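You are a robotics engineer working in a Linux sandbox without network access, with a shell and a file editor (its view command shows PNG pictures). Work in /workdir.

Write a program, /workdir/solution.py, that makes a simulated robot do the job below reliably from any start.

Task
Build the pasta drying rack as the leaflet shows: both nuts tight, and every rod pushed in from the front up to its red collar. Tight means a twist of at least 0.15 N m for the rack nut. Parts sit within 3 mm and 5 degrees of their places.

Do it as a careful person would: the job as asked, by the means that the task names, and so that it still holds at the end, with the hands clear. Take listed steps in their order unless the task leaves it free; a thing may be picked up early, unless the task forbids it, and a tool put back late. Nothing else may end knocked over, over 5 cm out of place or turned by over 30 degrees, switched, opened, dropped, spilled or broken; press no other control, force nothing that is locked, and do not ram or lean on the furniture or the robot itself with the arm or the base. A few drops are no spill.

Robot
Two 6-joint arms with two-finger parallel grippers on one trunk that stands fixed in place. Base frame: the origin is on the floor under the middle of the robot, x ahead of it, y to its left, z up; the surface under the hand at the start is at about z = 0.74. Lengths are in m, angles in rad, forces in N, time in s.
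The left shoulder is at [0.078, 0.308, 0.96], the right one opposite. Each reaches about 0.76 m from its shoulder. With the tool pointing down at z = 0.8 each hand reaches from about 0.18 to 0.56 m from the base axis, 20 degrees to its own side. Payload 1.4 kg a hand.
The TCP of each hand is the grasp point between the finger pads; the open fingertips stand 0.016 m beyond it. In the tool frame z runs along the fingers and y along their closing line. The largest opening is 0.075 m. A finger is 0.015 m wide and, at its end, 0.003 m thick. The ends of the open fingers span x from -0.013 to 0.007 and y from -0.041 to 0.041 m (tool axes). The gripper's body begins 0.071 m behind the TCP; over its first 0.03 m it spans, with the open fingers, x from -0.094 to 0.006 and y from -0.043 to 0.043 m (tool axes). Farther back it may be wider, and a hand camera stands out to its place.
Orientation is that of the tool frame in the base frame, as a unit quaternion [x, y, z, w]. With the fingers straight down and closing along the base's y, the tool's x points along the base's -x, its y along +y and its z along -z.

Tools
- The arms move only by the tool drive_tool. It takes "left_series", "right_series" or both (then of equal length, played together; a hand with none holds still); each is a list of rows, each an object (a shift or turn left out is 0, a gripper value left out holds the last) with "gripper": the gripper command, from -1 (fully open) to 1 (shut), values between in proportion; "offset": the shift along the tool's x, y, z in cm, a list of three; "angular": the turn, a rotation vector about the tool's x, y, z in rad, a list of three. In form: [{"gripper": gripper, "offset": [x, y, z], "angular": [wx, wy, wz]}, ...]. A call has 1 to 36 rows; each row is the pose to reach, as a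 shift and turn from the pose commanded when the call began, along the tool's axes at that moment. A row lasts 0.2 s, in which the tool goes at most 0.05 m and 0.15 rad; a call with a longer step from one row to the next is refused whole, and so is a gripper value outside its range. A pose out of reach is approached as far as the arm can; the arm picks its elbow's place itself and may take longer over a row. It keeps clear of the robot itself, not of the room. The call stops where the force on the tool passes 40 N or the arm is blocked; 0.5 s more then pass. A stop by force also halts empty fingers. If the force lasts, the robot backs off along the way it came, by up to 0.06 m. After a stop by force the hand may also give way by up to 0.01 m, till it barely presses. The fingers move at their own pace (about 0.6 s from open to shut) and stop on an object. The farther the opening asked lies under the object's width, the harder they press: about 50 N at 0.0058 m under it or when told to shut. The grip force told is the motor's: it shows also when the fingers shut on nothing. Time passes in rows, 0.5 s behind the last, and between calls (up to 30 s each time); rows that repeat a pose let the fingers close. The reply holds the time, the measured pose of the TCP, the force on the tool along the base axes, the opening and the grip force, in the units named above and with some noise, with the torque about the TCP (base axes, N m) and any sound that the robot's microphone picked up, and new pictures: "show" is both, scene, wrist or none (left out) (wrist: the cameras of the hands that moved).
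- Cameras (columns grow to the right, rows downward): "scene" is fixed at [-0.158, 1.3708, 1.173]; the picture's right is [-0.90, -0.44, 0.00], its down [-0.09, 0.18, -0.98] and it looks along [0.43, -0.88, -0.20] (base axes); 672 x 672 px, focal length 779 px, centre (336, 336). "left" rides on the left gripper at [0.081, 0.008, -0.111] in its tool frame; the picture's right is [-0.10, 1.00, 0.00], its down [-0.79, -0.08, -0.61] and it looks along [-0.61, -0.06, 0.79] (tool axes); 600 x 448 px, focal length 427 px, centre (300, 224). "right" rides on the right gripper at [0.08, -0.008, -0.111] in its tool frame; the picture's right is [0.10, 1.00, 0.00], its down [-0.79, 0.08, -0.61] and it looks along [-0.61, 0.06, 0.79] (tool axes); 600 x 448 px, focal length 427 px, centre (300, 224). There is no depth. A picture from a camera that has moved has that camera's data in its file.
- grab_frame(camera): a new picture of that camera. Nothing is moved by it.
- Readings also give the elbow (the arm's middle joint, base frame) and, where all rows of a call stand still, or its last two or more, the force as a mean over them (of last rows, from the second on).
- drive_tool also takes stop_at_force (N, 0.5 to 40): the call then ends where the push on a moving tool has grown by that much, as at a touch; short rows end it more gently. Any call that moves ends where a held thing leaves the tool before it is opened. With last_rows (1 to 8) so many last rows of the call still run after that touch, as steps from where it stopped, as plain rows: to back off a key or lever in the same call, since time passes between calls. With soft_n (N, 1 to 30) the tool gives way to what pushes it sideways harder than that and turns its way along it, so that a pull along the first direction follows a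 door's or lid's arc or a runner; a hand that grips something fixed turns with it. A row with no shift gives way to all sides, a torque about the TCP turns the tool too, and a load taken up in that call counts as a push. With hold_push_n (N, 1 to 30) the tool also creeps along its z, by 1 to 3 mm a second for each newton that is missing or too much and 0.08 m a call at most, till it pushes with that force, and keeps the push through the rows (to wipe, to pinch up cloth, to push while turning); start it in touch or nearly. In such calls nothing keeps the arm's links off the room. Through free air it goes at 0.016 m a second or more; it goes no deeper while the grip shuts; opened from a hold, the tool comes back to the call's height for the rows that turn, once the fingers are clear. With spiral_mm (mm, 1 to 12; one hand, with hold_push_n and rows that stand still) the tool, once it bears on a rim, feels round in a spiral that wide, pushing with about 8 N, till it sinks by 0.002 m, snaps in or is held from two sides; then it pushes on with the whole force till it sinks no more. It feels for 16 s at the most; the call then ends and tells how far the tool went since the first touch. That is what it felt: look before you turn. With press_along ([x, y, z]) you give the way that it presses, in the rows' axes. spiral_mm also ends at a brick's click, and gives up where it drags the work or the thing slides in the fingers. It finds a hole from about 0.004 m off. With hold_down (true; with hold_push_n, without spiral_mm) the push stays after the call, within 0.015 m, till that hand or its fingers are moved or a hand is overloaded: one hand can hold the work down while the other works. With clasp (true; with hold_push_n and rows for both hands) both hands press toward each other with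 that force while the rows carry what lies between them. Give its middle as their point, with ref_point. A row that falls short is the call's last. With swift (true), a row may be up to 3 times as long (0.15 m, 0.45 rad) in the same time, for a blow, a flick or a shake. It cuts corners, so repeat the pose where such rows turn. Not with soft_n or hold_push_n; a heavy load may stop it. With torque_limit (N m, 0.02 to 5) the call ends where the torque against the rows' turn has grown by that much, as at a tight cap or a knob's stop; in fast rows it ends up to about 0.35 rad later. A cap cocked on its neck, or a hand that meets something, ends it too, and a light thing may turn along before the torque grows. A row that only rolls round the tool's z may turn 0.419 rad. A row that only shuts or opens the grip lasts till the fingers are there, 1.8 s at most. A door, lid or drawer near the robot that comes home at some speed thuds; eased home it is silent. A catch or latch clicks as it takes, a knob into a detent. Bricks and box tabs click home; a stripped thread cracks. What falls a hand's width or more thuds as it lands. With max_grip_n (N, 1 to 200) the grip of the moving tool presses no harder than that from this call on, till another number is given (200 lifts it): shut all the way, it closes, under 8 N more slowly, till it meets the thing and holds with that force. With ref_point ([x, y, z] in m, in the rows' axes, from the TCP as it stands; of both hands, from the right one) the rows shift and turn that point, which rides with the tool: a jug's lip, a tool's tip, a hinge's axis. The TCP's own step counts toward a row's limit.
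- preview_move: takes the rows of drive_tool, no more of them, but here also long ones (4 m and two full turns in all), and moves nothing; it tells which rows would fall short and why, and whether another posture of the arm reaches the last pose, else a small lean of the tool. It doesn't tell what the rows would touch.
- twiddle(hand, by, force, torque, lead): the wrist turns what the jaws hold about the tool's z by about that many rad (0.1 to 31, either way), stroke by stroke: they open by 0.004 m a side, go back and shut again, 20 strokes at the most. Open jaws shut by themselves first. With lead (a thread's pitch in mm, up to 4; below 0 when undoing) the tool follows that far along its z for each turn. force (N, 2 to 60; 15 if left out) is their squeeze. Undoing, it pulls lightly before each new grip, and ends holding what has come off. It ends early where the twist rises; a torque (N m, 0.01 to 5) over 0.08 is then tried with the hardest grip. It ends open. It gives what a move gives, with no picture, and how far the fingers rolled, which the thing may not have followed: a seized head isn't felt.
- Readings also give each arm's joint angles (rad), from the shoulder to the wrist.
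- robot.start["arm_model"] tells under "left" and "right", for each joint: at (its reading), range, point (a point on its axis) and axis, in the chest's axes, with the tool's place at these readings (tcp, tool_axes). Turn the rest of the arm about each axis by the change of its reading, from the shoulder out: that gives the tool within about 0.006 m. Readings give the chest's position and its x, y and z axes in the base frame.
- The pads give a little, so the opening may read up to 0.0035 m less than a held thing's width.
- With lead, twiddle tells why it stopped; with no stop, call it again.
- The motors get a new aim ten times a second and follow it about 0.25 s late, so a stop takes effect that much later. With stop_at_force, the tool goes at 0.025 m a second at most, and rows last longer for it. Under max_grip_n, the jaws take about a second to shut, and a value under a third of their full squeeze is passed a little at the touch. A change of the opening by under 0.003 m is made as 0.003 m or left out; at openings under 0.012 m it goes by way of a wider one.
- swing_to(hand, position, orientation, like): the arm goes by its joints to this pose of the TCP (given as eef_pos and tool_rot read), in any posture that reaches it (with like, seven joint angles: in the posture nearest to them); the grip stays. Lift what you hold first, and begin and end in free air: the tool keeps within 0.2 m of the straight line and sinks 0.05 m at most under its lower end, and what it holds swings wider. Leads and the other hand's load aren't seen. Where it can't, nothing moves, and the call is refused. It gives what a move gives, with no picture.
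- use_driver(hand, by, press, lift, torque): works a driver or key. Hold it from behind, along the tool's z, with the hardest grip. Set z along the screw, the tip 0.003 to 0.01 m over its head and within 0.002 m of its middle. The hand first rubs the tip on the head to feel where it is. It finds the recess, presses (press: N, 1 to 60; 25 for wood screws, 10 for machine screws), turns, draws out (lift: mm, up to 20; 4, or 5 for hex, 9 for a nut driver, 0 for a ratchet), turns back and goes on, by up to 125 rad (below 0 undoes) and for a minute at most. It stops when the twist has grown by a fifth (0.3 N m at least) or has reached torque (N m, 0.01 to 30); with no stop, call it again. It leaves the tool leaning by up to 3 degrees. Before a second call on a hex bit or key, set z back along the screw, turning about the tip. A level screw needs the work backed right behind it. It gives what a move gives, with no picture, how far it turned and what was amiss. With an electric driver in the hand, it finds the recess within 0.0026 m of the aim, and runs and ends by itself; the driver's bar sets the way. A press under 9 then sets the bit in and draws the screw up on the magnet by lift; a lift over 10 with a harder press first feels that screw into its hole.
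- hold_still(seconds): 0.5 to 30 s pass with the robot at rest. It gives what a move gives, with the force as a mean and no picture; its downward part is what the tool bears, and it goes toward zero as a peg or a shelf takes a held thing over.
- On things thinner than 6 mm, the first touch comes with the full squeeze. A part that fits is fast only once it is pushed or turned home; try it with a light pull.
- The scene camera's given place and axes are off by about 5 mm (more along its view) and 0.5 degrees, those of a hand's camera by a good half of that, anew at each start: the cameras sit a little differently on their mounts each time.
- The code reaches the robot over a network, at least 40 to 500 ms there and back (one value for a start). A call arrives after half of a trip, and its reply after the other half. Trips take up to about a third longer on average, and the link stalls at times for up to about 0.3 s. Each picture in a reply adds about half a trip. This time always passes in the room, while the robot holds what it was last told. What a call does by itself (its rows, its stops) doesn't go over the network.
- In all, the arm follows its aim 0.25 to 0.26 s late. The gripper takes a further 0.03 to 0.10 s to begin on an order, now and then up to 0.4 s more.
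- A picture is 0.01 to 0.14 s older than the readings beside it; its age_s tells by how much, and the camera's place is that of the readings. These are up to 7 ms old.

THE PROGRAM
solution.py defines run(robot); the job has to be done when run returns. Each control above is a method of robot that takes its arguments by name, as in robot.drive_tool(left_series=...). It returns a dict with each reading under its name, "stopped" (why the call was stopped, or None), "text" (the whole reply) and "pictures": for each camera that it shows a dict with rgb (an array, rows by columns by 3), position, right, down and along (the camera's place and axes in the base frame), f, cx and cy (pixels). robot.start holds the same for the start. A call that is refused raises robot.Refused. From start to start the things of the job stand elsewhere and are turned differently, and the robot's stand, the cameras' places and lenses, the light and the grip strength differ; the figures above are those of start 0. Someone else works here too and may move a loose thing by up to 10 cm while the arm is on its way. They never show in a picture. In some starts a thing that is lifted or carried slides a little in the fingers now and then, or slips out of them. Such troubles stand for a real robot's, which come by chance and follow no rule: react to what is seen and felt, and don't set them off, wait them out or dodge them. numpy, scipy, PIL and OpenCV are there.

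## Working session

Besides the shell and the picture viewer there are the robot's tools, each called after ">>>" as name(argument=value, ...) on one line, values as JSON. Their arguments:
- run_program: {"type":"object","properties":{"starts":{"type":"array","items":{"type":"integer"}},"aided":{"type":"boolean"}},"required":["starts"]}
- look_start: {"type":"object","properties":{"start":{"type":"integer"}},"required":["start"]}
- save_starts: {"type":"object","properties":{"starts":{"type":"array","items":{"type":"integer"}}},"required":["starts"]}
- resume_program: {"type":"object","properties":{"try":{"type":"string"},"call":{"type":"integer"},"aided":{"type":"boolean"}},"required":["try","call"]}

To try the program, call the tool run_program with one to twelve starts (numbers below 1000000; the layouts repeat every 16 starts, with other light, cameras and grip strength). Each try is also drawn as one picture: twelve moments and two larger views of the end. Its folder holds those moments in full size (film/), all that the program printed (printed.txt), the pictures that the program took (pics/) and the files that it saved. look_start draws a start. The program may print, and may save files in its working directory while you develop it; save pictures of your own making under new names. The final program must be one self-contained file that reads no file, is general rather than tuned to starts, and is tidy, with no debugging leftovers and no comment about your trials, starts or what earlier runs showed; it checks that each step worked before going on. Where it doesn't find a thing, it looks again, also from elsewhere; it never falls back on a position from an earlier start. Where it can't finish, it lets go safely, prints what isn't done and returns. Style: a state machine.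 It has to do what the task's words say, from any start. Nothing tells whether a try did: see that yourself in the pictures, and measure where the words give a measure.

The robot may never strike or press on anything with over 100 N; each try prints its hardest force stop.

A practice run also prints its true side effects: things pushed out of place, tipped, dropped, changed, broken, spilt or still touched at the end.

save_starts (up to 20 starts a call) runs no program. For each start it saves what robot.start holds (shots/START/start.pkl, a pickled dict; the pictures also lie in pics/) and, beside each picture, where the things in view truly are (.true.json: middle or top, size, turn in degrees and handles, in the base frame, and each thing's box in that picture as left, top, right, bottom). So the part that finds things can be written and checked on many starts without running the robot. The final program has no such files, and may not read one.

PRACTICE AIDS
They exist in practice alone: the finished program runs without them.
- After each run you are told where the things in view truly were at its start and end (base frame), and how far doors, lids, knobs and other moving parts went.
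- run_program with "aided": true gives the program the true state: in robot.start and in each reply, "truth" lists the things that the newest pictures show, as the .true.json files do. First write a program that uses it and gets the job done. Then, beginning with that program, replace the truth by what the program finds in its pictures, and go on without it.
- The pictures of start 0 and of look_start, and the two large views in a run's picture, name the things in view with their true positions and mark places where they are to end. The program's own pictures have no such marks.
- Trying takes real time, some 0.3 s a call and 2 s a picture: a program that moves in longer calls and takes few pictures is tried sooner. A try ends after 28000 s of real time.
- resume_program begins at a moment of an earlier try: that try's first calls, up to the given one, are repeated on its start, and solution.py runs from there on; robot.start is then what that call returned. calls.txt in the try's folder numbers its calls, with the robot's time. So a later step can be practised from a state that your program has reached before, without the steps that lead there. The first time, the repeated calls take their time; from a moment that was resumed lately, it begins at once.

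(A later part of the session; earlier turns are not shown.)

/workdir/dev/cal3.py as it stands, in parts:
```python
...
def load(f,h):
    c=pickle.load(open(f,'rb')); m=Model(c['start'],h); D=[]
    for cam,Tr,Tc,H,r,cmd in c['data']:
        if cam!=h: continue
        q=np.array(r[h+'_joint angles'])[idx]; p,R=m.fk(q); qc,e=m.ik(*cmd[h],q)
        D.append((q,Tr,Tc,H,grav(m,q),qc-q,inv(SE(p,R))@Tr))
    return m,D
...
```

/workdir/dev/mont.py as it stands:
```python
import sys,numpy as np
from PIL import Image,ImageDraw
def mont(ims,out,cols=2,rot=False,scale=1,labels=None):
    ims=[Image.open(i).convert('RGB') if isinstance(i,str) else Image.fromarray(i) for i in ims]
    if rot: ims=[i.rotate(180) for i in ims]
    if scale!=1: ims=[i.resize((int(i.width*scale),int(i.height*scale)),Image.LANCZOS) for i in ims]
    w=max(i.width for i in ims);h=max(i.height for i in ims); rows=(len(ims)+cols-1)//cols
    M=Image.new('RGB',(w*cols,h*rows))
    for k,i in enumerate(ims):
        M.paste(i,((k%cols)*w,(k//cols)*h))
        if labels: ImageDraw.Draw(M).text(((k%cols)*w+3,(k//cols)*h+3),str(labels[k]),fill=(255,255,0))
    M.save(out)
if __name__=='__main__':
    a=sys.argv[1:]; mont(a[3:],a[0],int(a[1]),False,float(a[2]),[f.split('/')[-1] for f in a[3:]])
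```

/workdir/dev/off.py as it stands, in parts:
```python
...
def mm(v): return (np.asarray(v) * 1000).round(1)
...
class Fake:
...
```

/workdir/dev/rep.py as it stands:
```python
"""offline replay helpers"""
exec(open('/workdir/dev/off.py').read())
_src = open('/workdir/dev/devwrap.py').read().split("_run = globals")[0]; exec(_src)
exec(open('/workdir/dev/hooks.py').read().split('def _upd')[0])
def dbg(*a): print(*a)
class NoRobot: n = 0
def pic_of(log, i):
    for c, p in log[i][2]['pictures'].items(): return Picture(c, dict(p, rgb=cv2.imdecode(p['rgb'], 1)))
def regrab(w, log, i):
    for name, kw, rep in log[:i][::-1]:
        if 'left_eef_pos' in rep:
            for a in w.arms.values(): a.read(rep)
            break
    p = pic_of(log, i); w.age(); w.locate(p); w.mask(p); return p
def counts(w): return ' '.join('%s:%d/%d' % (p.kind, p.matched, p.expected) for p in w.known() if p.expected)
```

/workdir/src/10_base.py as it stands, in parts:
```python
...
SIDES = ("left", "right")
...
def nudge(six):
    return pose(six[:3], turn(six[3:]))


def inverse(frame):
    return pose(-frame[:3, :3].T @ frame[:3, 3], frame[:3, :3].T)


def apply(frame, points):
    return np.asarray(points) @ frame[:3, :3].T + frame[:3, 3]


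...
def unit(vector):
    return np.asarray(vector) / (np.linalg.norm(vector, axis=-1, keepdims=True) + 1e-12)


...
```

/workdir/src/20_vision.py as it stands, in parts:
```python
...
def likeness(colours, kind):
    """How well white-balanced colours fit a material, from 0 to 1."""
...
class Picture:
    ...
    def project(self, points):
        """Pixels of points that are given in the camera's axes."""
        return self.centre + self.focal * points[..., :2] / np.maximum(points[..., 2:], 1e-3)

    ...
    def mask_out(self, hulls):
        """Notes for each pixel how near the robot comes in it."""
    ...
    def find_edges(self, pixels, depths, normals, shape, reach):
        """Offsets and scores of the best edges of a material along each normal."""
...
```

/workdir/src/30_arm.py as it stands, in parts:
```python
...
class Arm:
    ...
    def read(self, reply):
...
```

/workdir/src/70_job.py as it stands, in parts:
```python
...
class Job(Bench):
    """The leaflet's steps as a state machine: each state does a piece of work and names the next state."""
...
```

```bash
cd /workdir; sed -n '/=====/,$p' runs/010_start7/dbg.txt | cut -c1-170 | head -150
```

```text
===== fit_post 42
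fetch post left cost 0.00 [  0.   0. 170.]
  pic 21 c44 left jump [ 0.9 -1.4 -0.8] [ 0.01 -0.11  0.03] 0.2s beam:13/13 post:37/41
confirm post 37 41
  pic 22 c46 left jump [ 0.1 -0.  -0.2] [ 0.01 -0.02  0.01] 0.1s beam:24/24 post:41/48
confirm post 41 48
grasp post left width 25.3 miss [3.6 1.9 1.5]
  pic 23 c53 left jump [-0.2  0.1  0. ] [-0.02 -0.03  0.  ] 0.3s beam:0/2 post:30/33
  pic 24 c55 left jump [ 2.8  2.3 -1.3] [-0.35 -0.05  0.17] 1.2s base:53/55 beam:65/86 rest:46/49 post:27/28,90/94 rod:21/39,13/37,23/34,11/36,18/38
  pic 25 c56 scene jump [ 1.2 -3.2  3.6] [0.12 0.27 0.08] 0.7s base:118/152 beam:61/79 rest:55/56 post:71/94,35/35 nut:1/1,19/22 rod:67/99,67/95,80/99,57/94,67/99,45/56,4
doubts [1.7]
  pic 26 c58 right jump [ 4.2 -2.4 -3.8] [ 0.25  0.29 -0.4 ] 1.1s base:39/52 rest:11/11 post:30/61 rod:30/45,24/49,33/43,54/91
doubts [1.2]
  pic 27 c60 right jump [ 1.4 -1.1 -0.1] [-0.08  0.23 -0.16] 1.1s base:35/49 beam:12/12 rest:11/21 post:33/62 rod:15/35,26/45,29/37,65/97
doubts [1.]
  pic 28 c62 right jump [ 0.1 -0.8 -1. ] [ 0.02 -0.01 -0.07] 0.9s base:34/49 rest:3/5 post:44/63 nut:5/22 rod:26/39,14/43,29/37,51/90
  pic 29 c68 right jump [ 0.   0.  -0.2] [ 0.03  0.03 -0.01] 1.0s base:31/45 rest:4/6 post:38/67 nut:5/22 rod:29/40,14/43,24/30,47/84
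post tip [ 0.2 -0.8  5.2]
   feed left 23.2 force 0.0 [-2.5  0.4 -1.5]
   feed left 16.8 force 0.0 [4.4 0.  2.5]
   feed left 16.1 force 0.0 [-1.1  0.4  3.4]
   feed left 15.8 force 2.5 [-0.9  0.7  6.1]
   feed left 15.5 force 5.0 [-1.3  0.   8.5]
   feed left 15.1 force 7.5 [ 1.4 -0.5 10.1]
  pic 30 c75 right jump [ 0.   0.1 -0. ] [0.01 0.02 0.  ] 1.1s base:31/45 rest:4/6 post:40/56 nut:4/22 rod:25/35,12/38,22/30,41/82
post stuck 14.4 [ 1.3 -0.8 -3.7]
  pic 31 c78 right jump [ 0.   0.  -0.1] [ 0.    0.02 -0.01] 0.9s base:31/45 rest:4/7 post:39/67 nut:4/22 rod:26/39,14/42,26/32,41/84
post tip [-0.   0.5  5.2]
   feed left 23.2 force 0.0 [-3.   1.6 -2.5]
   feed left 15.0 force 0.0 [ 3.8 -0.4  1.5]
   feed left 7.3 force 0.0 [1.6 0.9 0.2]
   feed left 2.9 force 0.0 [0.9 0.3 0.7]
   feed left 2.3 force 0.0 [-0.8  0.6 -0.1]
   feed left -1.8 force 2.5 [-2.8  2.3  0.9]
  pic 32 c88 right jump [ 0.1 -0.1 -0. ] [-0.01  0.05 -0.02] 1.1s base:30/43 rest:4/7 post:52/54 nut:5/22 rod:26/36,13/40,25/34,46/80
  pic 33 c89 left jump [0.3 0.3 0.1] [-0.01 -0.07  0.04] 0.4s base:41/42 beam:72/95 rest:19/35 post:31/49,44/44 rod:7/7,2/2
  pic 34 c90 scene jump [-0.  -0.2  0. ] [-0.    0.    0.01] 0.2s base:110/143 beam:61/78 rest:47/55 post:75/87,8/9 nut:5/6,19/22 rod:69/99,69/95,79/99,58/94,45/80,35/48,
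post in [186.    0.3  14.3] [-0.48  0.11 -0.01]
===== fit_post 90
fetch post right cost 0.00 [  0.   0. 170.]
  pic 35 c92 right jump [ 0.2  0.1 -0.2] [0.01 0.02 0.01] 0.2s post:43/44
confirm post 43 44
  pic 36 c94 right jump [ 0.3  0.  -0.3] [0.   0.02 0.  ] 0.1s post:45/45
confirm post 45 45
grasp post right width 25.3 miss [-0.3  0.5  0.8]
  pic 37 c100 right jump [ 0. -0. -0.] [ 0. -0.  0.] 0.3s post:26/30
  pic 38 c102 right jump [-0.3 -0.1 -0. ] [ 0.03 -0.1  -0.07] 0.5s base:54/54 beam:59/62 rest:66/66 post:15/15,29/31 nut:1/22 rod:2/2,14/14,17/20
  pic 39 c103 scene jump [ 0.1 -0.2 -0.1] [-0.01  0.    0.  ] 0.3s base:115/150 beam:65/84 rest:56/56 post:86/88,67/90 nut:5/6,19/22 rod:70/99,68/95,83/99,58/94,52/87,35/
doubts [1.9]
  pic 40 c105 left jump [ 0.3  0.5 -1.3] [0.13 0.16 0.12] 1.1s base:48/54 post:35/61 nut:6/22 rod:58/90,20/37,25/29,9/33,24/40
doubts [1.6]
  pic 41 c107 left jump [-0.4  0.5  0.3] [ 0.17  0.   -0.  ] 0.3s base:63/87 beam:38/38 rest:36/36 post:60/75 nut:0/9 rod:81/93,58/61,50/59,57/62,64/69
doubts [0.8]
  pic 42 c113 left jump [-0.2  0.1  0.3] [ 0.    0.01 -0.  ] 0.2s base:52/79 beam:36/36 rest:35/37 post:63/80 nut:0/9 rod:85/93,57/61,50/59,55/63,64/70
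post tip [0.7 0.3 5.1]
   feed left 23.1 force 0.0 [-0.3  0.3 -2.6]
   feed left 17.9 force 0.0 [1.5 0.8 0.8]
   feed left 14.0 force 0.0 [-0.5 -0.3  1.2]
   feed left 9.2 force 0.0 [ 3.6 -0.7  1.9]
   feed left 5.1 force 0.0 [-0.9  1.8  1.1]
   feed left 2.0 force 0.0 [ 0.8 -0.2  1.2]
   feed left 1.0 force 0.0 [-1.   0.9  0. ]
   feed left 0.9 force 2.5 [-1.3  1.3  1.7]
   feed left 0.7 force 5.0 [-2.6  0.   3.8]
   feed left 0.5 force 7.5 [0.5 0.1 8.1]
  pic 43 c128 left jump [-0.1  0.2  0.1] [ 0.01  0.02 -0.01] 0.2s base:42/66 beam:36/36 rest:37/37 post:64/72 nut:0/9 rod:85/93,57/63,50/59,56/63,65/70
  pic 44 c129 right jump [ 0.1  0.  -0. ] [ 0.03 -0.   -0.02] 1.1s base:67/68 beam:57/57 rest:72/72 post:45/49,41/45 nut:0/8 rod:32/68,25/52,32/68,18/40
  pic 45 c130 scene jump [ 0.1 -0.1 -0.1] [-0.  0.  0.] 0.3s base:102/145 beam:64/84 rest:56/56 post:90/93,86/95 nut:5/6,19/22 rod:59/99,67/95,66/99,49/94,34/74,31/43,29/
post in [-186.1    0.1   14.1] [-0.26 -0.09  0.03]
===== fit_beam 130
hand-over options 17 8 64 [7.16, 3.59, 3.72, 3.87, 4.71, 2.98, 4.11, 3.32]
hand-over options 21 8 109 [5.06, 5.26, 4.35, 8.09, 7.12, 7.34, 6.11, 7.48]
fetch beam right cost 2.91 [-65.    2.6  12.2]
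  pic 46 c133 right jump [ 1.5 -2.9 -1.8] [ 0.65 -0.27 -0.26] 0.4s base:4/11 beam:87/87 rest:36/37
confirm beam 87 87
  pic 47 c135 right jump [ 0.1 -0.1 -0.3] [ 0.01 -0.02 -0.03] 0.2s base:1/5 beam:63/72 rest:17/23
confirm beam 63 72
grasp beam right width 29.9 miss [ 0.5 -0.4 -0.4]
  pic 48 c140 right jump [0.7 0.3 0.2] [-0.15 -0.18  0.01] 0.4s base:9/16 beam:29/32 rest:30/31
  pic 49 c142 right jump [ 0.9 -0.  -0. ] [ 0.04 -0.24 -0.14] 0.3s base:24/24 beam:27/32 rest:70/70 post:39/45 rod:15/18,8/8,20/24
  pic 50 c143 scene jump [ 0.2 -0.2 -0.2] [-0.01 -0.01 -0.01] 0.3s base:113/145 beam:38/65 rest:55/56 post:60/60,74/79 nut:5/6,19/22 rod:70/99,78/95,78/99,62/94,49/74,34/
  pic 51 c145 left jump [ 0.5  0.7 -0.6] [ 0.1  -0.04  0.08] 0.4s beam:44/80 rest:43/43
confirm beam 44 80
  pic 52 c147 left jump [-0.  -0.1 -0.1] [ 0.02  0.02 -0.02] 0.2s beam:46/74 rest:41/41
confirm beam 46 74
grasp beam left width 24.7 miss [ 2.2 -4.3  5.3]
  pic 53 c155 left jump [ 0.2  0.3 -0.2] [ 0.01 -0.04  0.01] 0.2s beam:22/31 rest:39/40
  pic 54 c159 left jump [-0.9 -0.3 -0.1] [-0.13 -0.02  0.01] 0.3s beam:20/30 rest:5/5 post:8/13 rod:38/40,31/34,17/20,34/37
  pic 55 c160 scene jump [-0.  0. -0.] [-0. -0. -0.] 0.2s base:104/145 beam:62/68 rest:57/57 post:92/93,94/95 nut:5/6,19/22 rod:63/99,68/95,70/99,50/94,33/74,34/43,32/50,
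doubts [2.3 2.4]
doubts [2.3 2.4]
doubts [2.3 2.4]
  pic 56 c165 right jump [ 0.1  0.4 -0. ] [ 0.12 -0.11 -0.04] 0.1s base:6/14 rod:69/79,58/69,81/84,73/82,65/70
  pic 57 c166 scene jump [-0.   0.1  0. ] [ 0. -0. -0.] 0.2s base:109/145 beam:63/68 rest:57/57 post:91/93,81/83 nut:5/6,19/22 rod:62/99,65/95,71/99,51/94,30/74,34/43,32/
beam misses [-0.3 -0.1  5.8 -0.1 -0.2  5.1]
   feed left 41.5 force 0.0 [-1.5  4.7 -2.9]
   feed left 43.2 force 0.0 [ 0.4 -0.5  0.2]
   feed left 29.3 force 2.5 [-0.9  0.5 -0.2]
   feed left 18.3 force 2.5 [-1.4  3.5  2.1]
   feed left 8.5 force 2.5 [-0.5  3.9  1. ]
   feed left 3.5 force 2.5 [0.  1.  3.8]
   feed left 2.5 force 2.5 [ 0.3 -1.1  3.7]
   feed left 2.1 force 5.0 [0.  0.1 3.2]
   feed left 1.1 force 7.5 [-0.3  1.1  9.2]
beam misses [ -0.5  -1.  -35.5   1.1  -1.3 -35. ]
  pic 58 c179 right jump [-0.1  0.   0. ] [-0.   -0.01 -0.03] 0.2s base:5/14 rod:72/79,60/68,79/84,76/82,67/71
  pic 59 c180 left jump [ 0.4  0.7 -0. ] [ 0.12 -0.06  0.1 ] 0.2s base:16/16 beam:61/83 rest:34/34 post:19/20
  pic 60 c181 scene jump [ 0.1 -0.  -0.1] [-0. -0. -0.] 0.3s base:104/145 beam:84/117 rest:57/58 post:84/86,68/70 nut:5/6,19/22 rod:59/99,68/95,68/99,48/94,30/74,33/43,31
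beam on [  0.1   1.4 216.8] [-0.03  0.09  0.03]
  pic 61 c182 scene jump [ 0.  -0.  -0.1] [-0. -0. -0.] 0.3s base:103/145 beam:85/117 rest:56/58 post:84/86,68/70 nut:5/6,19/22 rod:59/99,67/95,65/99,48/94,31/74,34/43,32
   truth base [0.377, -0.053, 0.754] -101.0 0 est-true [10.4 -3.  -0. ] yaw 78.96
   truth beam [0.376, -0.052, 0.97] 79.0 180 est-true [10.1 -3.6  0.8] yaw 78.98
   truth post [0.412, 0.13, 0.872] 169.0 0 est-true [10.2 -2.6  0.4] yaw -101.16
   truth post [0.341, -0.235, 0.872] -11.0 0 est-true [10.3 -3.7  0.1] yaw 79.0
real s 255 calls 182
```

```bash
cd /workdir; python3 dev/mont.py /tmp/m.png 3 0.85 runs/010_start0/fit/00{2,4,5,6,3,7}.jpg
```

```text
(no output)
```

View /tmp/m.png

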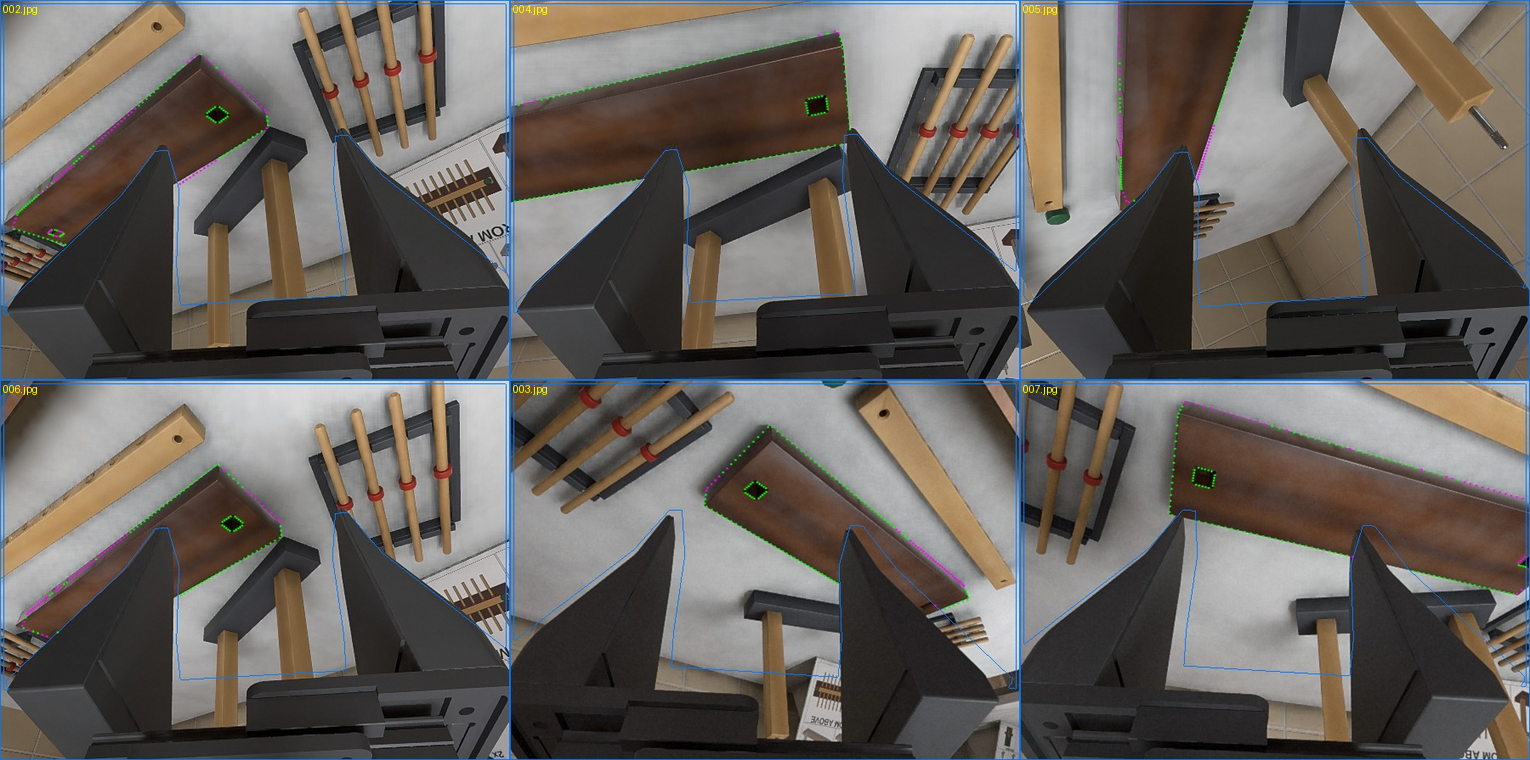

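```bash
cd /workdir; python3 dev/mont.py /tmp/m.png 3 0.85 runs/010_start7/fit/0{22,29,42,47,52,59}.jpg
```

```text
(no output)
```

View /tmp/m.png

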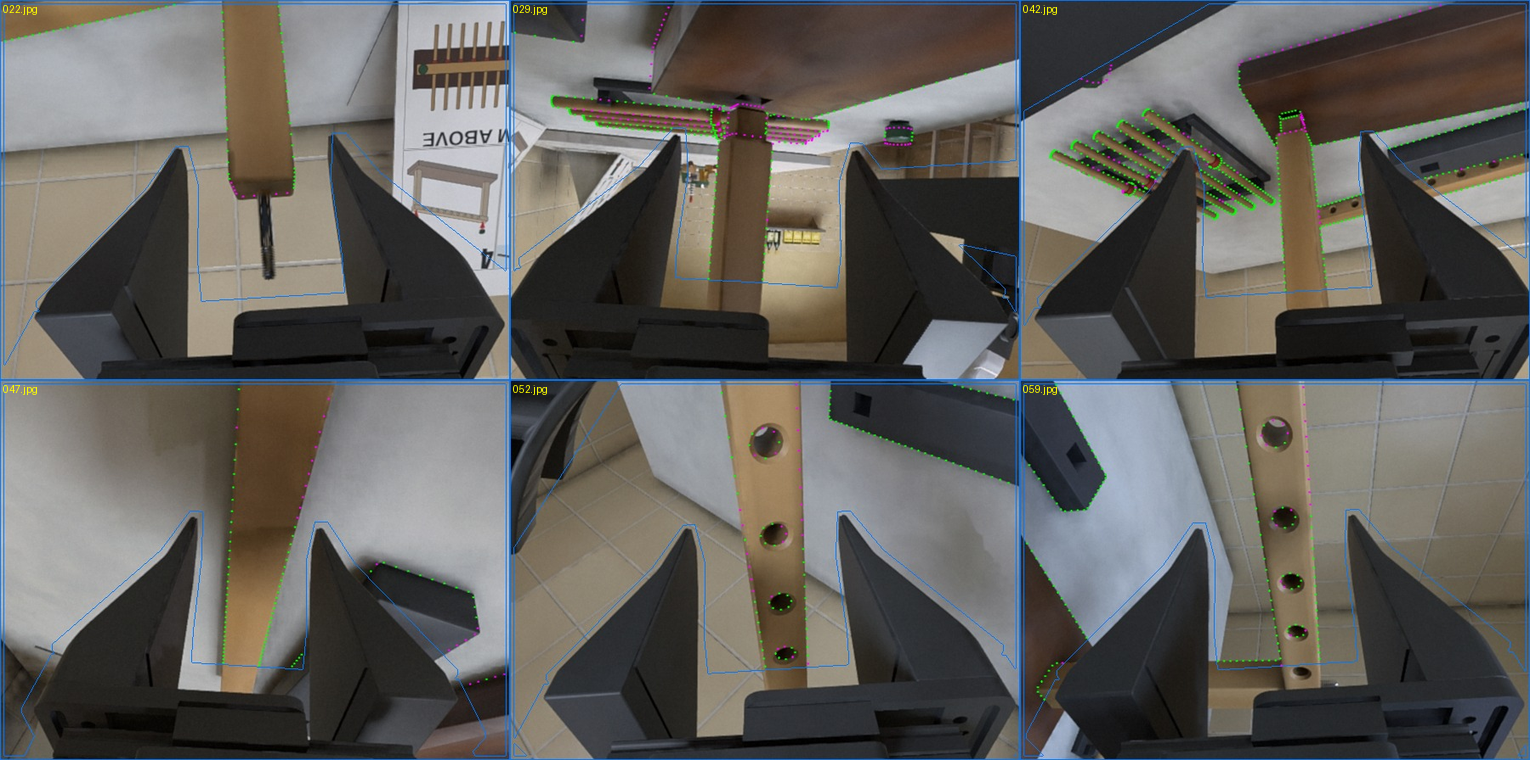

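```bash
cd /workdir; sed -n '/=====/,$p' runs/010_start14/dbg.txt | cut -c1-170 | head -70
```

```text
===== fit_post 54
fetch post left cost 0.27 [  0.   0. 165.]
  pic 27 c56 left jump [-1.1  6.1 -1.4] [0.07 0.63 1.01] 0.3s post:46/46
confirm post 46 46
  pic 28 c58 left jump [-0.5  0.6  0.1] [ 0.03  0.12 -0.37] 0.1s post:41/46
confirm post 41 46
grasp post left width 25.5 miss [2.1 1.  0.4]
  pic 29 c65 left jump [ 0.2 -0.1  0. ] [-0.01  0.03 -0.03] 0.2s post:25/25
  pic 30 c67 left jump [-0.2  0.1 -0.1] [ 0.03  0.04 -0.02] 0.2s rest:12/16 post:20/25
  pic 31 c68 scene jump [-4.8 -6.5 11.5] [0.42 0.17 0.21] 0.3s base:105/149 beam:121/132 rest:60/67 post:38/40,77/93 nut:19/22 rod:92/97,93/97,94/97,86/97
doubts [1.8]
  pic 32 c70 right jump [  6.7 -11.1  -9.1] [-0.65 -0.65 -1.02] 1.1s base:30/68 beam:3/11 post:59/72 nut:15/22 rod:19/40,34/45,39/44,20/53
doubts [1.3]
  pic 33 c72 right jump [ 3.3 -2.9 -3.6] [-0.28 -0.42 -0.31] 1.1s base:16/62 beam:10/17 post:44/66 nut:6/22 rod:28/44,34/43,34/39,29/55
doubts [1.1]
  pic 34 c74 right jump [ 5.1 -4.5 -2.1] [-0.38 -0.58 -0.45] 1.1s base:24/60 beam:1/13 post:56/73 nut:13/22 rod:16/44,25/45,43/49,39/69
  pic 35 c82 right jump [ 0.1 -0.2 -0.6] [-0.05  0.03  0.01] 0.8s base:25/56 beam:2/13 post:54/77 nut:13/22 rod:13/42,27/45,39/45,34/63
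post tip [0.2 1.  4. ]
   feed left 22.0 force 0.0 [-0.8  0.5 -3.4]
   feed left 20.9 force 0.0 [0.2 1.1 2.7]
   feed left 18.3 force 2.5 [ 1.8 -0.1  4.4]
   feed left 18.3 force 2.5 [2.2 0.9 7.8]
   feed left 17.9 force 5.0 [2.3 1.6 8.4]
   feed left 17.6 force 7.5 [-1.5  0.9 11. ]
  pic 36 c89 right jump [-0.1 -0.2 -0.3] [-0.03  0.01  0.  ] 0.8s base:23/56 beam:3/13 post:53/78 nut:14/22 rod:16/38,26/43,39/44,33/63
post stuck 17.3 [-0.4 -1.  -0.4]
Traceback (most recent call last):
  File "solution.py", line 1655, in run
    try: (globals().get('dev_main') or _run)(r)
         ~~~~~~~~~~~~~~~~~~~~~~~~~~~~~~~~~~~^^^
  File "solution.py", line 1722, in dev_main
    dbg('=====', step.__name__, robot.n); step(); dump_job(job, 'c%d' % robot.n)
                                          ~~~~^^
  File "solution.py", line 1533, in fit_post
    self.glide(arm, goal(TENON_LENGTH + 0.005), pace=0.3)
    ~~~~~~~~~~^^^^^^^^^^^^^^^^^^^^^^^^^^^^^^^^^^^^^^^^^^^
  File "solution.py", line 1145, in glide
    self.follow(arm, arm.line(goals), pace=pace)
    ~~~~~~~~~~~^^^^^^^^^^^^^^^^^^^^^^^^^^^^^^^^^
  File "solution.py", line 1124, in follow
    reply = arm.drive(path, opening, pace)
  File "solution.py", line 599, in drive
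    return self.send(commands + commands[-1:], opening, **options)
           ~~~~~~~~~^^^^^^^^^^^^^^^^^^^^^^^^^^^^^^^^^^^^^^^^^^^^^^
  File "solution.py", line 611, in send
    reply = self.robot.drive_tool(**{self.side + "_series": rows}, **options)
  File "solution.py", line 1628, in f
    rep = getattr(s._r, name)(**kw); s.n += 1; s.last = rep
Refused: row 1 steps farther than a row can; nothing moved

real s 156 calls 89
```

```bash
cd /workdir; ls shots | tr '\n' ' '; cat > dev/fing1.py <<'E'
exec(open('/workdir/dev/off.py').read())
tiles = []
for n in (0, 3, 5):
  job = Job(Fake(n))
  for arm in job.arms:
    d = job.robot.start['pictures'][arm.side]; p = Picture(arm.side, d); im = np.clip(p.image * 1.6, 0, 255).astype(np.uint8)
    S = 3; x0, y0, W, H = 150, 130, 310, 170
    t = cv2.resize(im[y0:y0+H, x0:x0+W], None, fx=S, fy=S, interpolation=cv2.INTER_CUBIC)
    for sg in (-1, 1):
        for q in [(0.007, sg*0.0375, 0.016), (-0.013, sg*0.0375, 0.016), (0.007, sg*0.041, 0.016), (0,sg*0.0375,0), (0.007, sg*0.0375, -0.03)]:
            u = p.project(apply(inverse(arm.seat), np.array(q))); cv2.circle(t, tuple(((u - [x0, y0] + 0.5) * S).astype(int).tolist()), 3, (255, 0, 0), -1)
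    tiles.append(t)
cv2.imwrite('/tmp/m.png', cv2.resize(np.vstack([np.hstack(tiles[i:i+2]) for i in (0, 2, 4)]), None, fx=0.8, fy=0.8)[..., ::-1])
E
python3 dev/fing1.py
```

```text
0 1 10 11 12 13 14 15 2 3 4 5 6 7 8 9 
```

View /tmp/m.png

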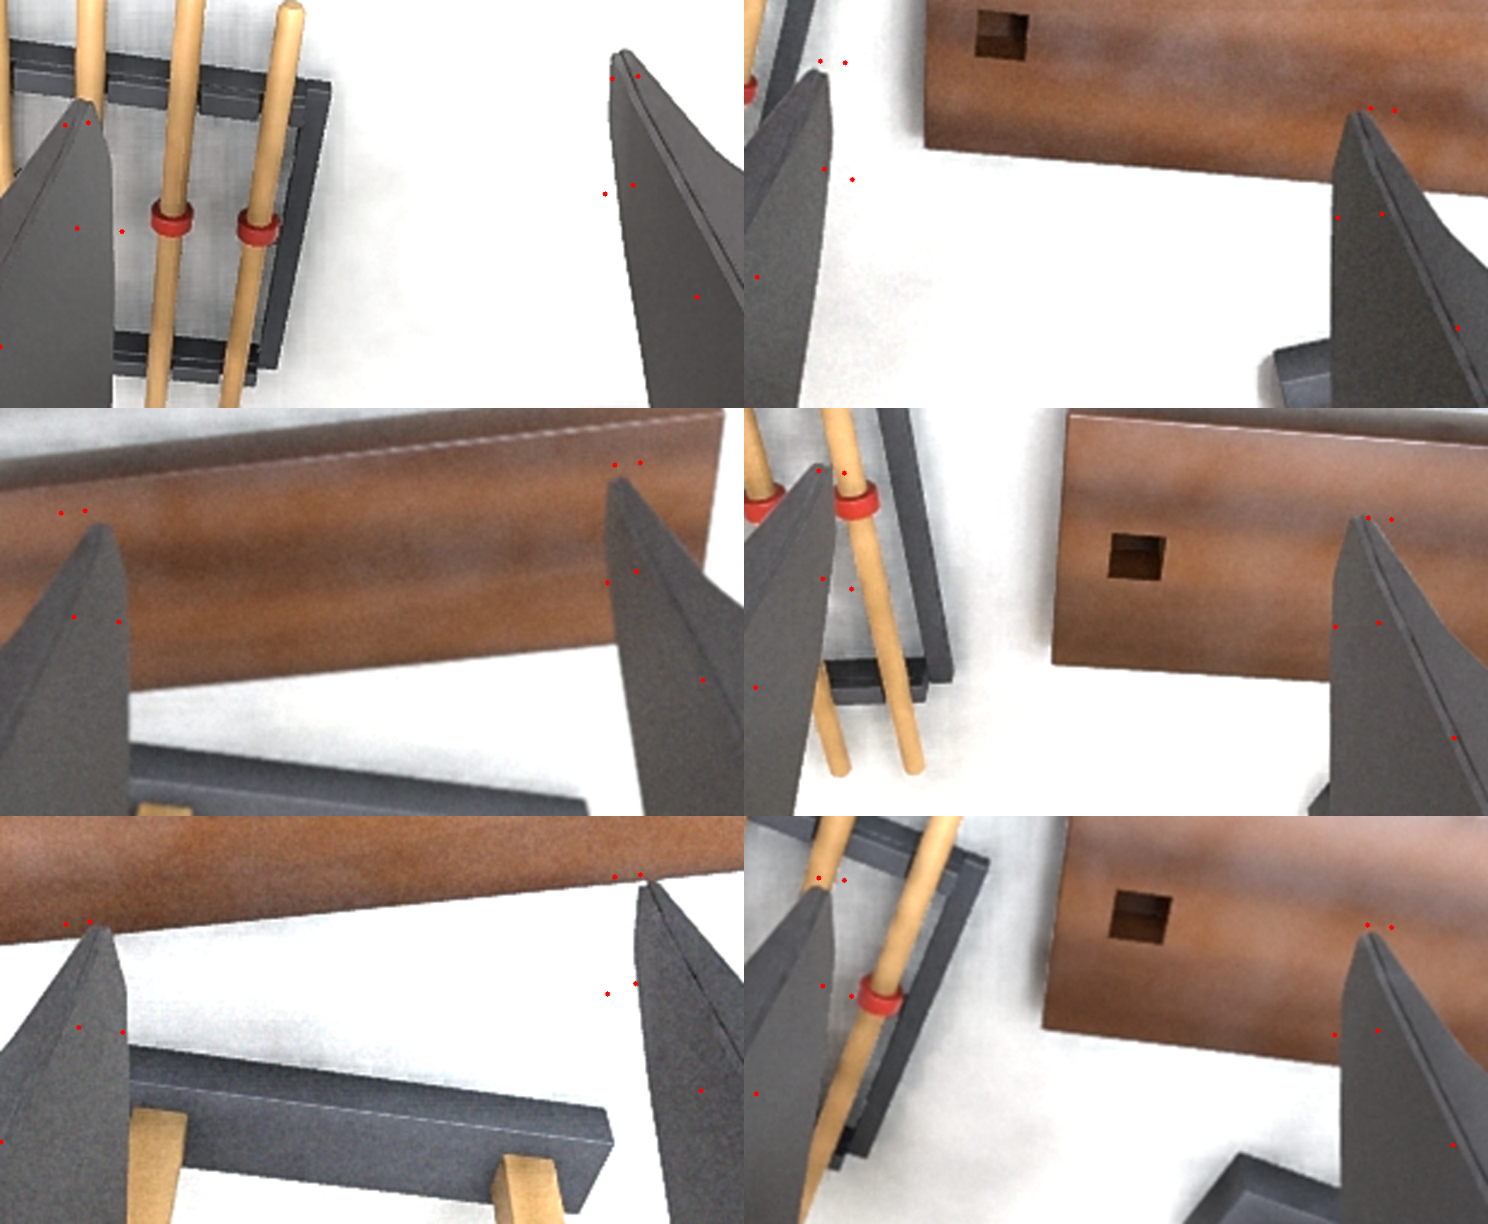

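```bash
cd /workdir; cat > /tmp/c.py <<'E'
exec(open('/workdir/dev/rep.py').read())
def pics(run):
    log = pickle.load(open('runs/%s/log.pkl' % run, 'rb')); return [pic_of(log, i) for i, e in enumerate(log) if e[0] == 'grab_frame']
for run, items in (('010_start0', [(2, [(150,135),(260,75),(100,175)]), (7, [(400,85),(250,45),(500,112)]), (5, [(122,100),(124,30),(126,200)]), (3, [(400,125),(260,85)])]),
                   ('010_start7', [(42, [(400,58),(500,30),(290,82)]), (29, [(185,40),(180,70)])])):
    P = pics(run)
    for i, pts in items:
        for x, y in pts:
            c = P[i-1].image[y-1:y+2, x-1:x+2].mean((0,1)); r,g,b = c+3
            print(run, i, (x,y), c.round(), 'warm %.2f yellow %.2f' % (np.log(r/g), np.log(g/b)), 'like %.2f' % likeness(c, 'brown'))
P = pics('010_start0'); Q = pics('010_start7'); R = pics('010_start14')
tiles = []
for p in (P[1], P[6], Q[41], Q[28], R[31], R[33]):
    tiles.append(np.hstack([np.clip(p.image, 0, 255), np.dstack([likeness(p.image, 'brown'), likeness(p.image, 'wood'), likeness(p.image, 'dark')]) * 255]).astype(np.uint8)[:300])
cv2.imwrite('/tmp/m.png', cv2.resize(np.vstack([np.hstack(tiles[i:i+2]) for i in (0, 2, 4)]), None, fx=0.75, fy=0.75)[..., ::-1])
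E
python3 /tmp/c.py
```

```text
010_start0 2 (150, 135) [71. 65. 62.] warm 0.08 yellow 0.05 like 0.20
010_start0 2 (260, 75) [135. 137. 138.] warm -0.01 yellow -0.00 like 0.00
010_start0 2 (100, 175) [100.  95.  93.] warm 0.05 yellow 0.02 like 0.00
010_start0 7 (400, 85) [121. 117. 116.] warm 0.03 yellow 0.01 like 0.00
010_start0 7 (250, 45) [89. 82. 79.] warm 0.08 yellow 0.04 like 0.21
010_start0 7 (500, 112) [157. 160. 161.] warm -0.02 yellow -0.01 like 0.00
010_start0 5 (122, 100) [85. 70. 65.] warm 0.19 yellow 0.06 like 1.00
010_start0 5 (124, 30) [77. 64. 59.] warm 0.18 yellow 0.07 like 1.00
010_start0 5 (126, 200) [85. 58. 46.] warm 0.36 yellow 0.22 like 1.00
010_start0 3 (400, 125) [153. 154. 156.] warm -0.01 yellow -0.01 like 0.00
010_start0 3 (260, 85) [97. 97. 96.] warm -0.00 yellow 0.01 like 0.00
010_start7 42 (400, 58) [53. 41. 37.] warm 0.23 yellow 0.10 like 1.00
010_start7 42 (500, 30) [57. 45. 43.] warm 0.22 yellow 0.06 like 1.00
010_start7 42 (290, 82) [43. 35. 32.] warm 0.19 yellow 0.08 like 1.00
010_start7 29 (185, 40) [81. 73. 66.] warm 0.10 yellow 0.09 like 0.35
010_start7 29 (180, 70) [103.  99.  97.] warm 0.03 yellow 0.02 like 0.00
```

View /tmp/m.png

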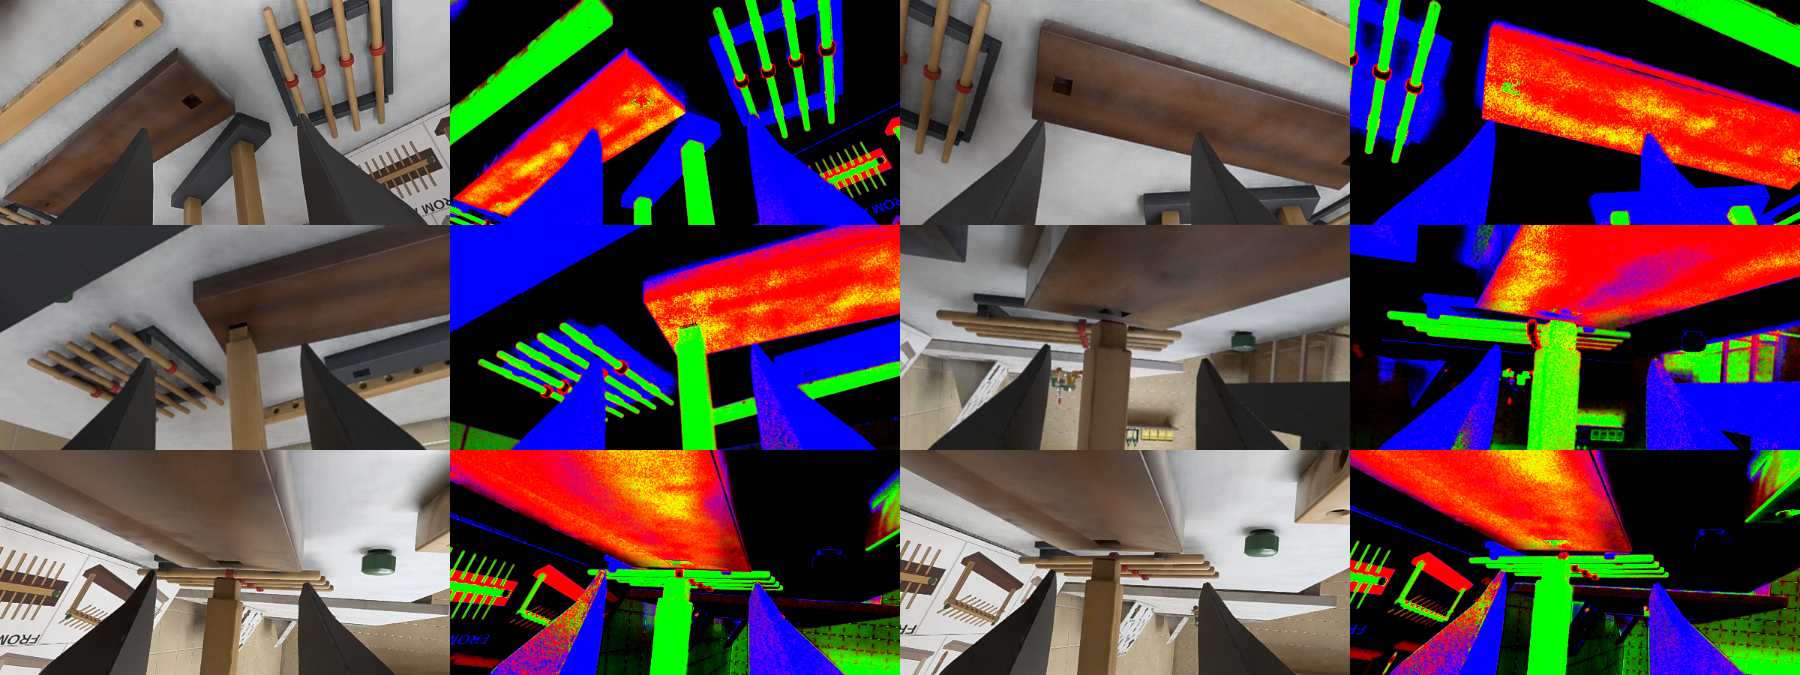

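```bash
cd /workdir; cat > dev/fing2.py <<'E'
# mean finger silhouette over the starts, back-projected to the pad plane
exec(open('/workdir/dev/off.py').read())
from scipy.ndimage import map_coordinates
res = {}
for side in SIDES:
    ims = []
    for n in range(16):
        job = Job(Fake(n)); arm = job.world.arms[side]; p = Picture(side, job.robot.start['pictures'][side])
        d = likeness(p.image, 'dark'); 
        # warp to focal 427
        M = np.array([[427 / p.focal, 0, p.centre[0] * (1 - 427 / p.focal)], [0, 427 / p.focal, p.centre[1] * (1 - 427 / p.focal)]])
        ims.append(cv2.warpAffine(d, M, (600, 448)))
        if n < 3: print(side, n, p.focal, arm.seat[:3, 3], arm.opening)
    res[side] = np.array(ims), arm.seat
pickle.dump(res, open('/tmp/fing.pkl', 'wb'))
cv2.imwrite('/tmp/m.png', np.vstack([np.hstack([(res[s][0].mean(0) * 255), res[s][0][5] * 255, res[s][0][9] * 255]) for s in SIDES]).astype(np.uint8))
E
python3 dev/fing2.py
```

```text
left 0 427.2 [ 0.0817  0.0093 -0.1104] 0.075
left 1 427.2 [ 0.0786  0.0074 -0.1114] 0.0749
left 2 427.2 [ 0.081   0.0078 -0.1114] 0.075
right 0 427.2 [ 0.0798 -0.0082 -0.1114] 0.075
right 1 427.2 [ 0.0801 -0.0073 -0.1115] 0.0749
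right 2 427.2 [ 0.0798 -0.008  -0.1115] 0.075
```

View /tmp/m.png

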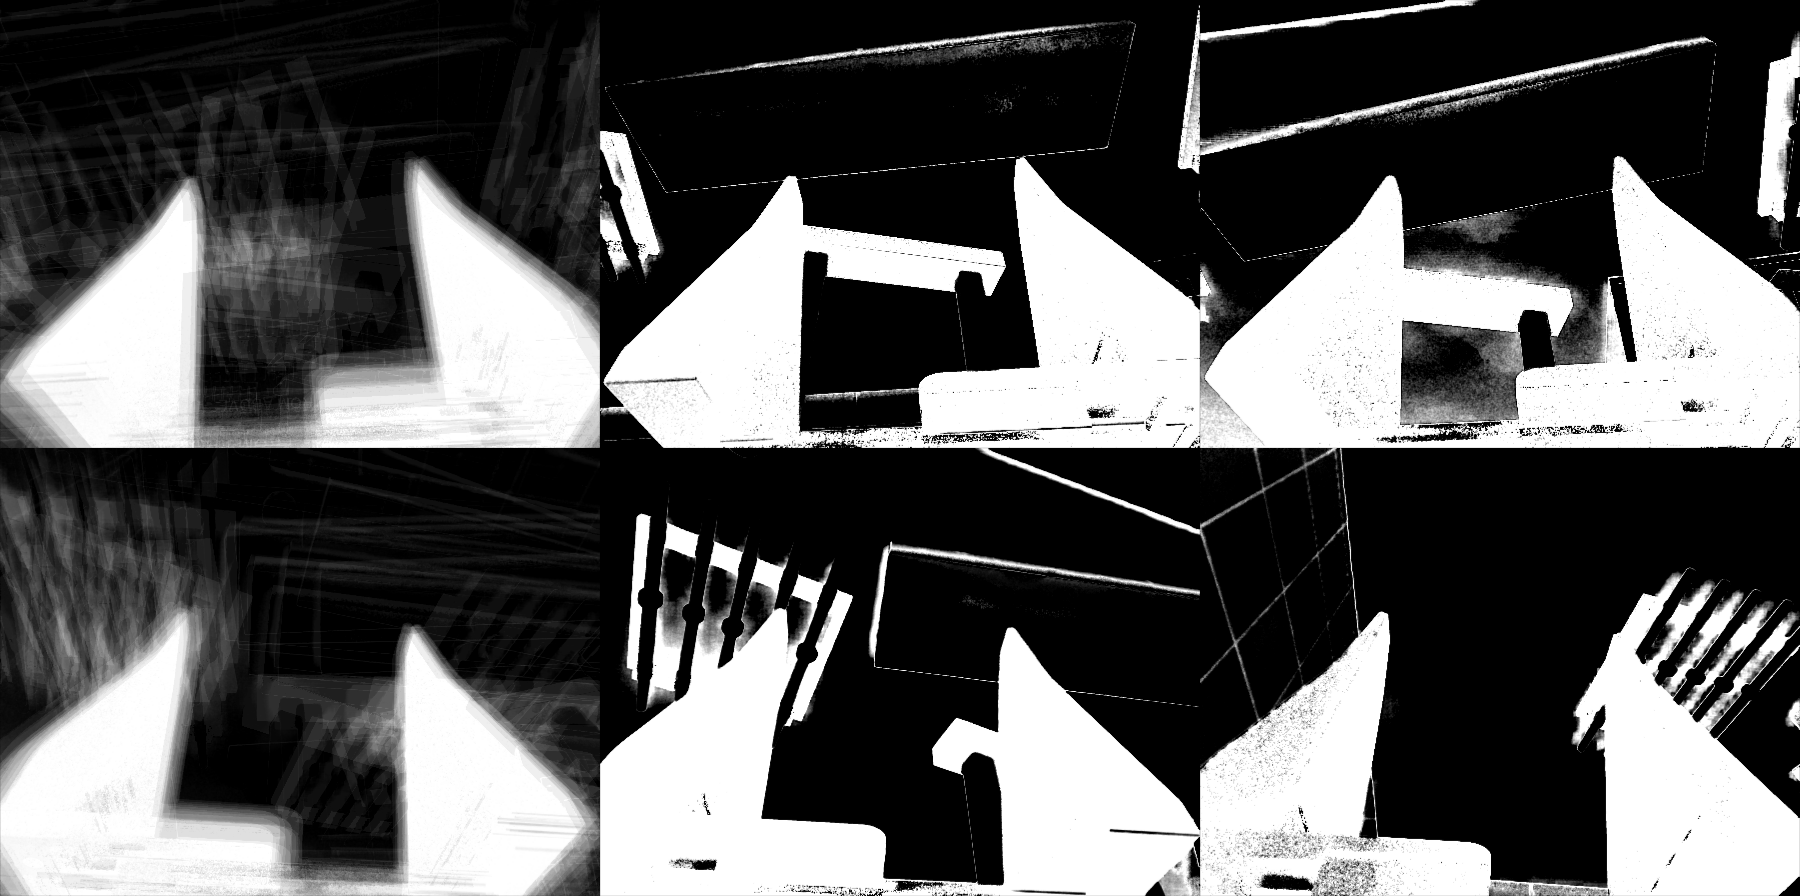

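```bash
cd /workdir; cat > dev/fing3.py <<'E'
exec(open('/workdir/dev/off.py').read())
from scipy.optimize import least_squares
data = []
for n in range(16):
    job = Job(Fake(n))
    for arm in job.arms:
        p = Picture(arm.side, job.robot.start['pictures'][arm.side]); p.mask_out([]); data.append((p, arm.seat, arm.opening))
class S: kind = 'dark'; outer = True
p, seat, o = data[0]
def back(u, axis, value, seat=seat):
    r = seat[:3, :3] @ np.r_[(np.array(u) - p.centre) / p.focal, 1]; e = seat[:3, 3]; return e + r * (value - e[axis]) / r[axis]
g = [back((203, 330), 1, -0.0375), back((201, 215), 1, -0.0375), back((184, 182), 0, 0.006), back((160, 218), 0, 0.006), back((70, 300), 0, 0.006)]
g = np.array(g); g[:, 1] = -g[:, 1] - 0.0375; print(g)
g[0] = (-0.06, 0, -0.035); g[1] = (-0.016, 0, 0.003)
free = np.array([[1,0,0],[1,0,0],[0,1,0],[0,1,0],[0,1,0]], bool)
def verts(x): v = g.copy(); v[free] = x[:5]; return v
def proj(v, e, d):
    p, seat, o = d; out = []
    for sg in (-1, 1):
        w = (v + [0, o / 2, 0]) * [1, sg, 1]; u = p.project(apply(inverse(seat @ nudge(e)), w))
        for (a, b), n, s in (((0, 1), 14, 1), ((2, 3), 8, 1), ((3, 4), 14, 1)):
            t = np.linspace(0.1, 0.9, n)[:, None]; q = u[a] + t * (u[b] - u[a]); nr = unit((u[b] - u[a])[::-1] * [1, -1]) * sg
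            out.append(np.c_[q, np.tile(nr, (n, 1))])
    return np.vstack(out)
x = np.r_[g[free], np.zeros(6 * len(data))]; sig = np.tile([0.003] * 3 + [0.006] * 3, len(data))
from scipy.sparse import lil_matrix
for reach in (25, 15, 8, 4, 3, 3):
    obs = []
    for i, d in enumerate(data):
        q = proj(verts(x), x[5+6*i:11+6*i], d); off, sc = d[0].find_edges(q[:, :2], np.full(len(q), 0.1), q[:, 2:], S, reach)
        obs.append((q[:, :2] + off[:, :1] * q[:, 2:], np.sqrt(sc[:, 0]) * (sc[:, 0] > 0.3)))
    def f(x):
        r = []
        for i, d in enumerate(data):
            q = proj(verts(x), x[5+6*i:11+6*i], d); m = ((obs[i][0] - q[:, :2]) * q[:, 2:]).sum(1) * obs[i][1]; c = reach / 4
            r.append(m / np.sqrt(1 + np.abs(m) / c) / 2)
        return np.r_[np.concatenate(r), x[5:] / sig]
    N = len(q); sp = lil_matrix((N * len(data) + len(sig), len(x))); sp[:N * len(data), :5] = 1
    for i in range(len(data)): sp[N*i:N*i+N, 5+6*i:11+6*i] = 1; sp[N*len(data)+6*i:N*len(data)+6*i+6, 5+6*i:11+6*i] = 1
    r = least_squares(f, x, jac_sparsity=sp, x_scale=0.002, max_nfev=15); x = r.x
    res = r.fun[:N*len(data)].reshape(len(data), N) * 2; used = np.array([o[1] > 0 for o in obs])
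    print(reach, 'used %.2f rms %.2f' % (used.mean(), np.sqrt((res[used] ** 2).mean())), mm(x[5:].reshape(-1, 6).mean(0)), mm(x[5:].reshape(-1, 6).std(0)))
print(verts(x)); print((res.sum(0) / used.sum(0).clip(1)).round(1)); print(used.mean(0).round(1))
print(mm(x[5:].reshape(-1,2,6).mean(0)))
E
python3 dev/fing3.py
```

```text
[[-0.0389  0.     -0.012 ]
 [-0.011   0.      0.0202]
 [ 0.006   0.0013  0.0169]
 [ 0.006   0.0045 -0.0036]
 [ 0.006   0.0192 -0.0364]]
25 used 0.90 rms 2.16 [ 0.1 -1.5  2.2  0.8 -0.6 -0.1] [1.9 2.  4.  2.3 2.3 3.3]
15 used 0.91 rms 1.29 [ 0.  -2.2  2.7  1.1 -0.4 -0.3] [2.  2.  4.  1.5 1.8 2.2]
8 used 0.88 rms 0.71 [-0.  -2.2  2.3  1.1 -0.2 -0.3] [2.  1.9 3.7 1.3 1.5 1.7]
4 used 0.87 rms 0.50 [-0.  -2.   1.6  1.  -0.2 -0.3] [2.  1.9 3.6 1.1 1.3 1.4]
3 used 0.86 rms 0.46 [-0.  -1.8  1.3  0.9 -0.2 -0.3] [2.  1.9 3.5 1.1 1.3 1.2]
3 used 0.87 rms 0.46 [-0.  -1.7  1.3  0.9 -0.2 -0.3] [2.  1.8 3.5 1.1 1.3 1.2]
[[-0.0423  0.     -0.035 ]
 [-0.0175  0.      0.003 ]
 [ 0.006   0.0034  0.0169]
 [ 0.006   0.0061 -0.0036]
 [ 0.006   0.0189 -0.0364]]
[ 0.2 -0.1 -0.1 -0.1 -0.1 -0.  -0.  -0.  -0.   0.   0.   0.1  0.1  0.2 -0.3 -0.1  0.1  0.2  0.3  0.5  0.6  0.7 -0.2 -0.5 -0.5 -0.5 -0.3 -0.2 -0.1  0.  -0.1  0.2  0.2
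  0.3  0.3  0.4 -0.  -0.2 -0.2 -0.2 -0.2 -0.2 -0.1 -0.2 -0.2 -0.1 -0.  -0.   0.   0.1 -0.4 -0.3 -0.1  0.1  0.3  0.5  0.6  0.8 -0.3 -0.6 -0.5 -0.5 -0.5 -0.4 -0.3 -0.2
 -0.1 -0.   0.1  0.2  0.3  0.4]
[0.7 1.  1.  1.  1.  1.  1.  0.9 0.9 0.9 0.8 0.8 0.8 0.8 0.8 0.8 0.8 0.8 0.8 0.9 0.9 0.9 0.8 0.8 0.8 0.8 0.8 0.7 0.8 0.9 0.8 0.7 0.8 0.8 0.8 0.9 0.7 0.9 1.  1.  0.9 1.
 1.  0.8 0.8 0.8 0.8 0.8 0.8 0.8 1.  1.  1.  1.  1.  1.  1.  0.9 1.  0.9 0.9 0.9 0.8 0.8 0.8 0.8 0.8 0.8 0.9 0.9 0.9 0.9]
[[-0.5 -1.9  1.4  1.  -0.9 -0.5]
 [ 0.4 -1.6  1.1  0.8  0.5 -0.1]]
```

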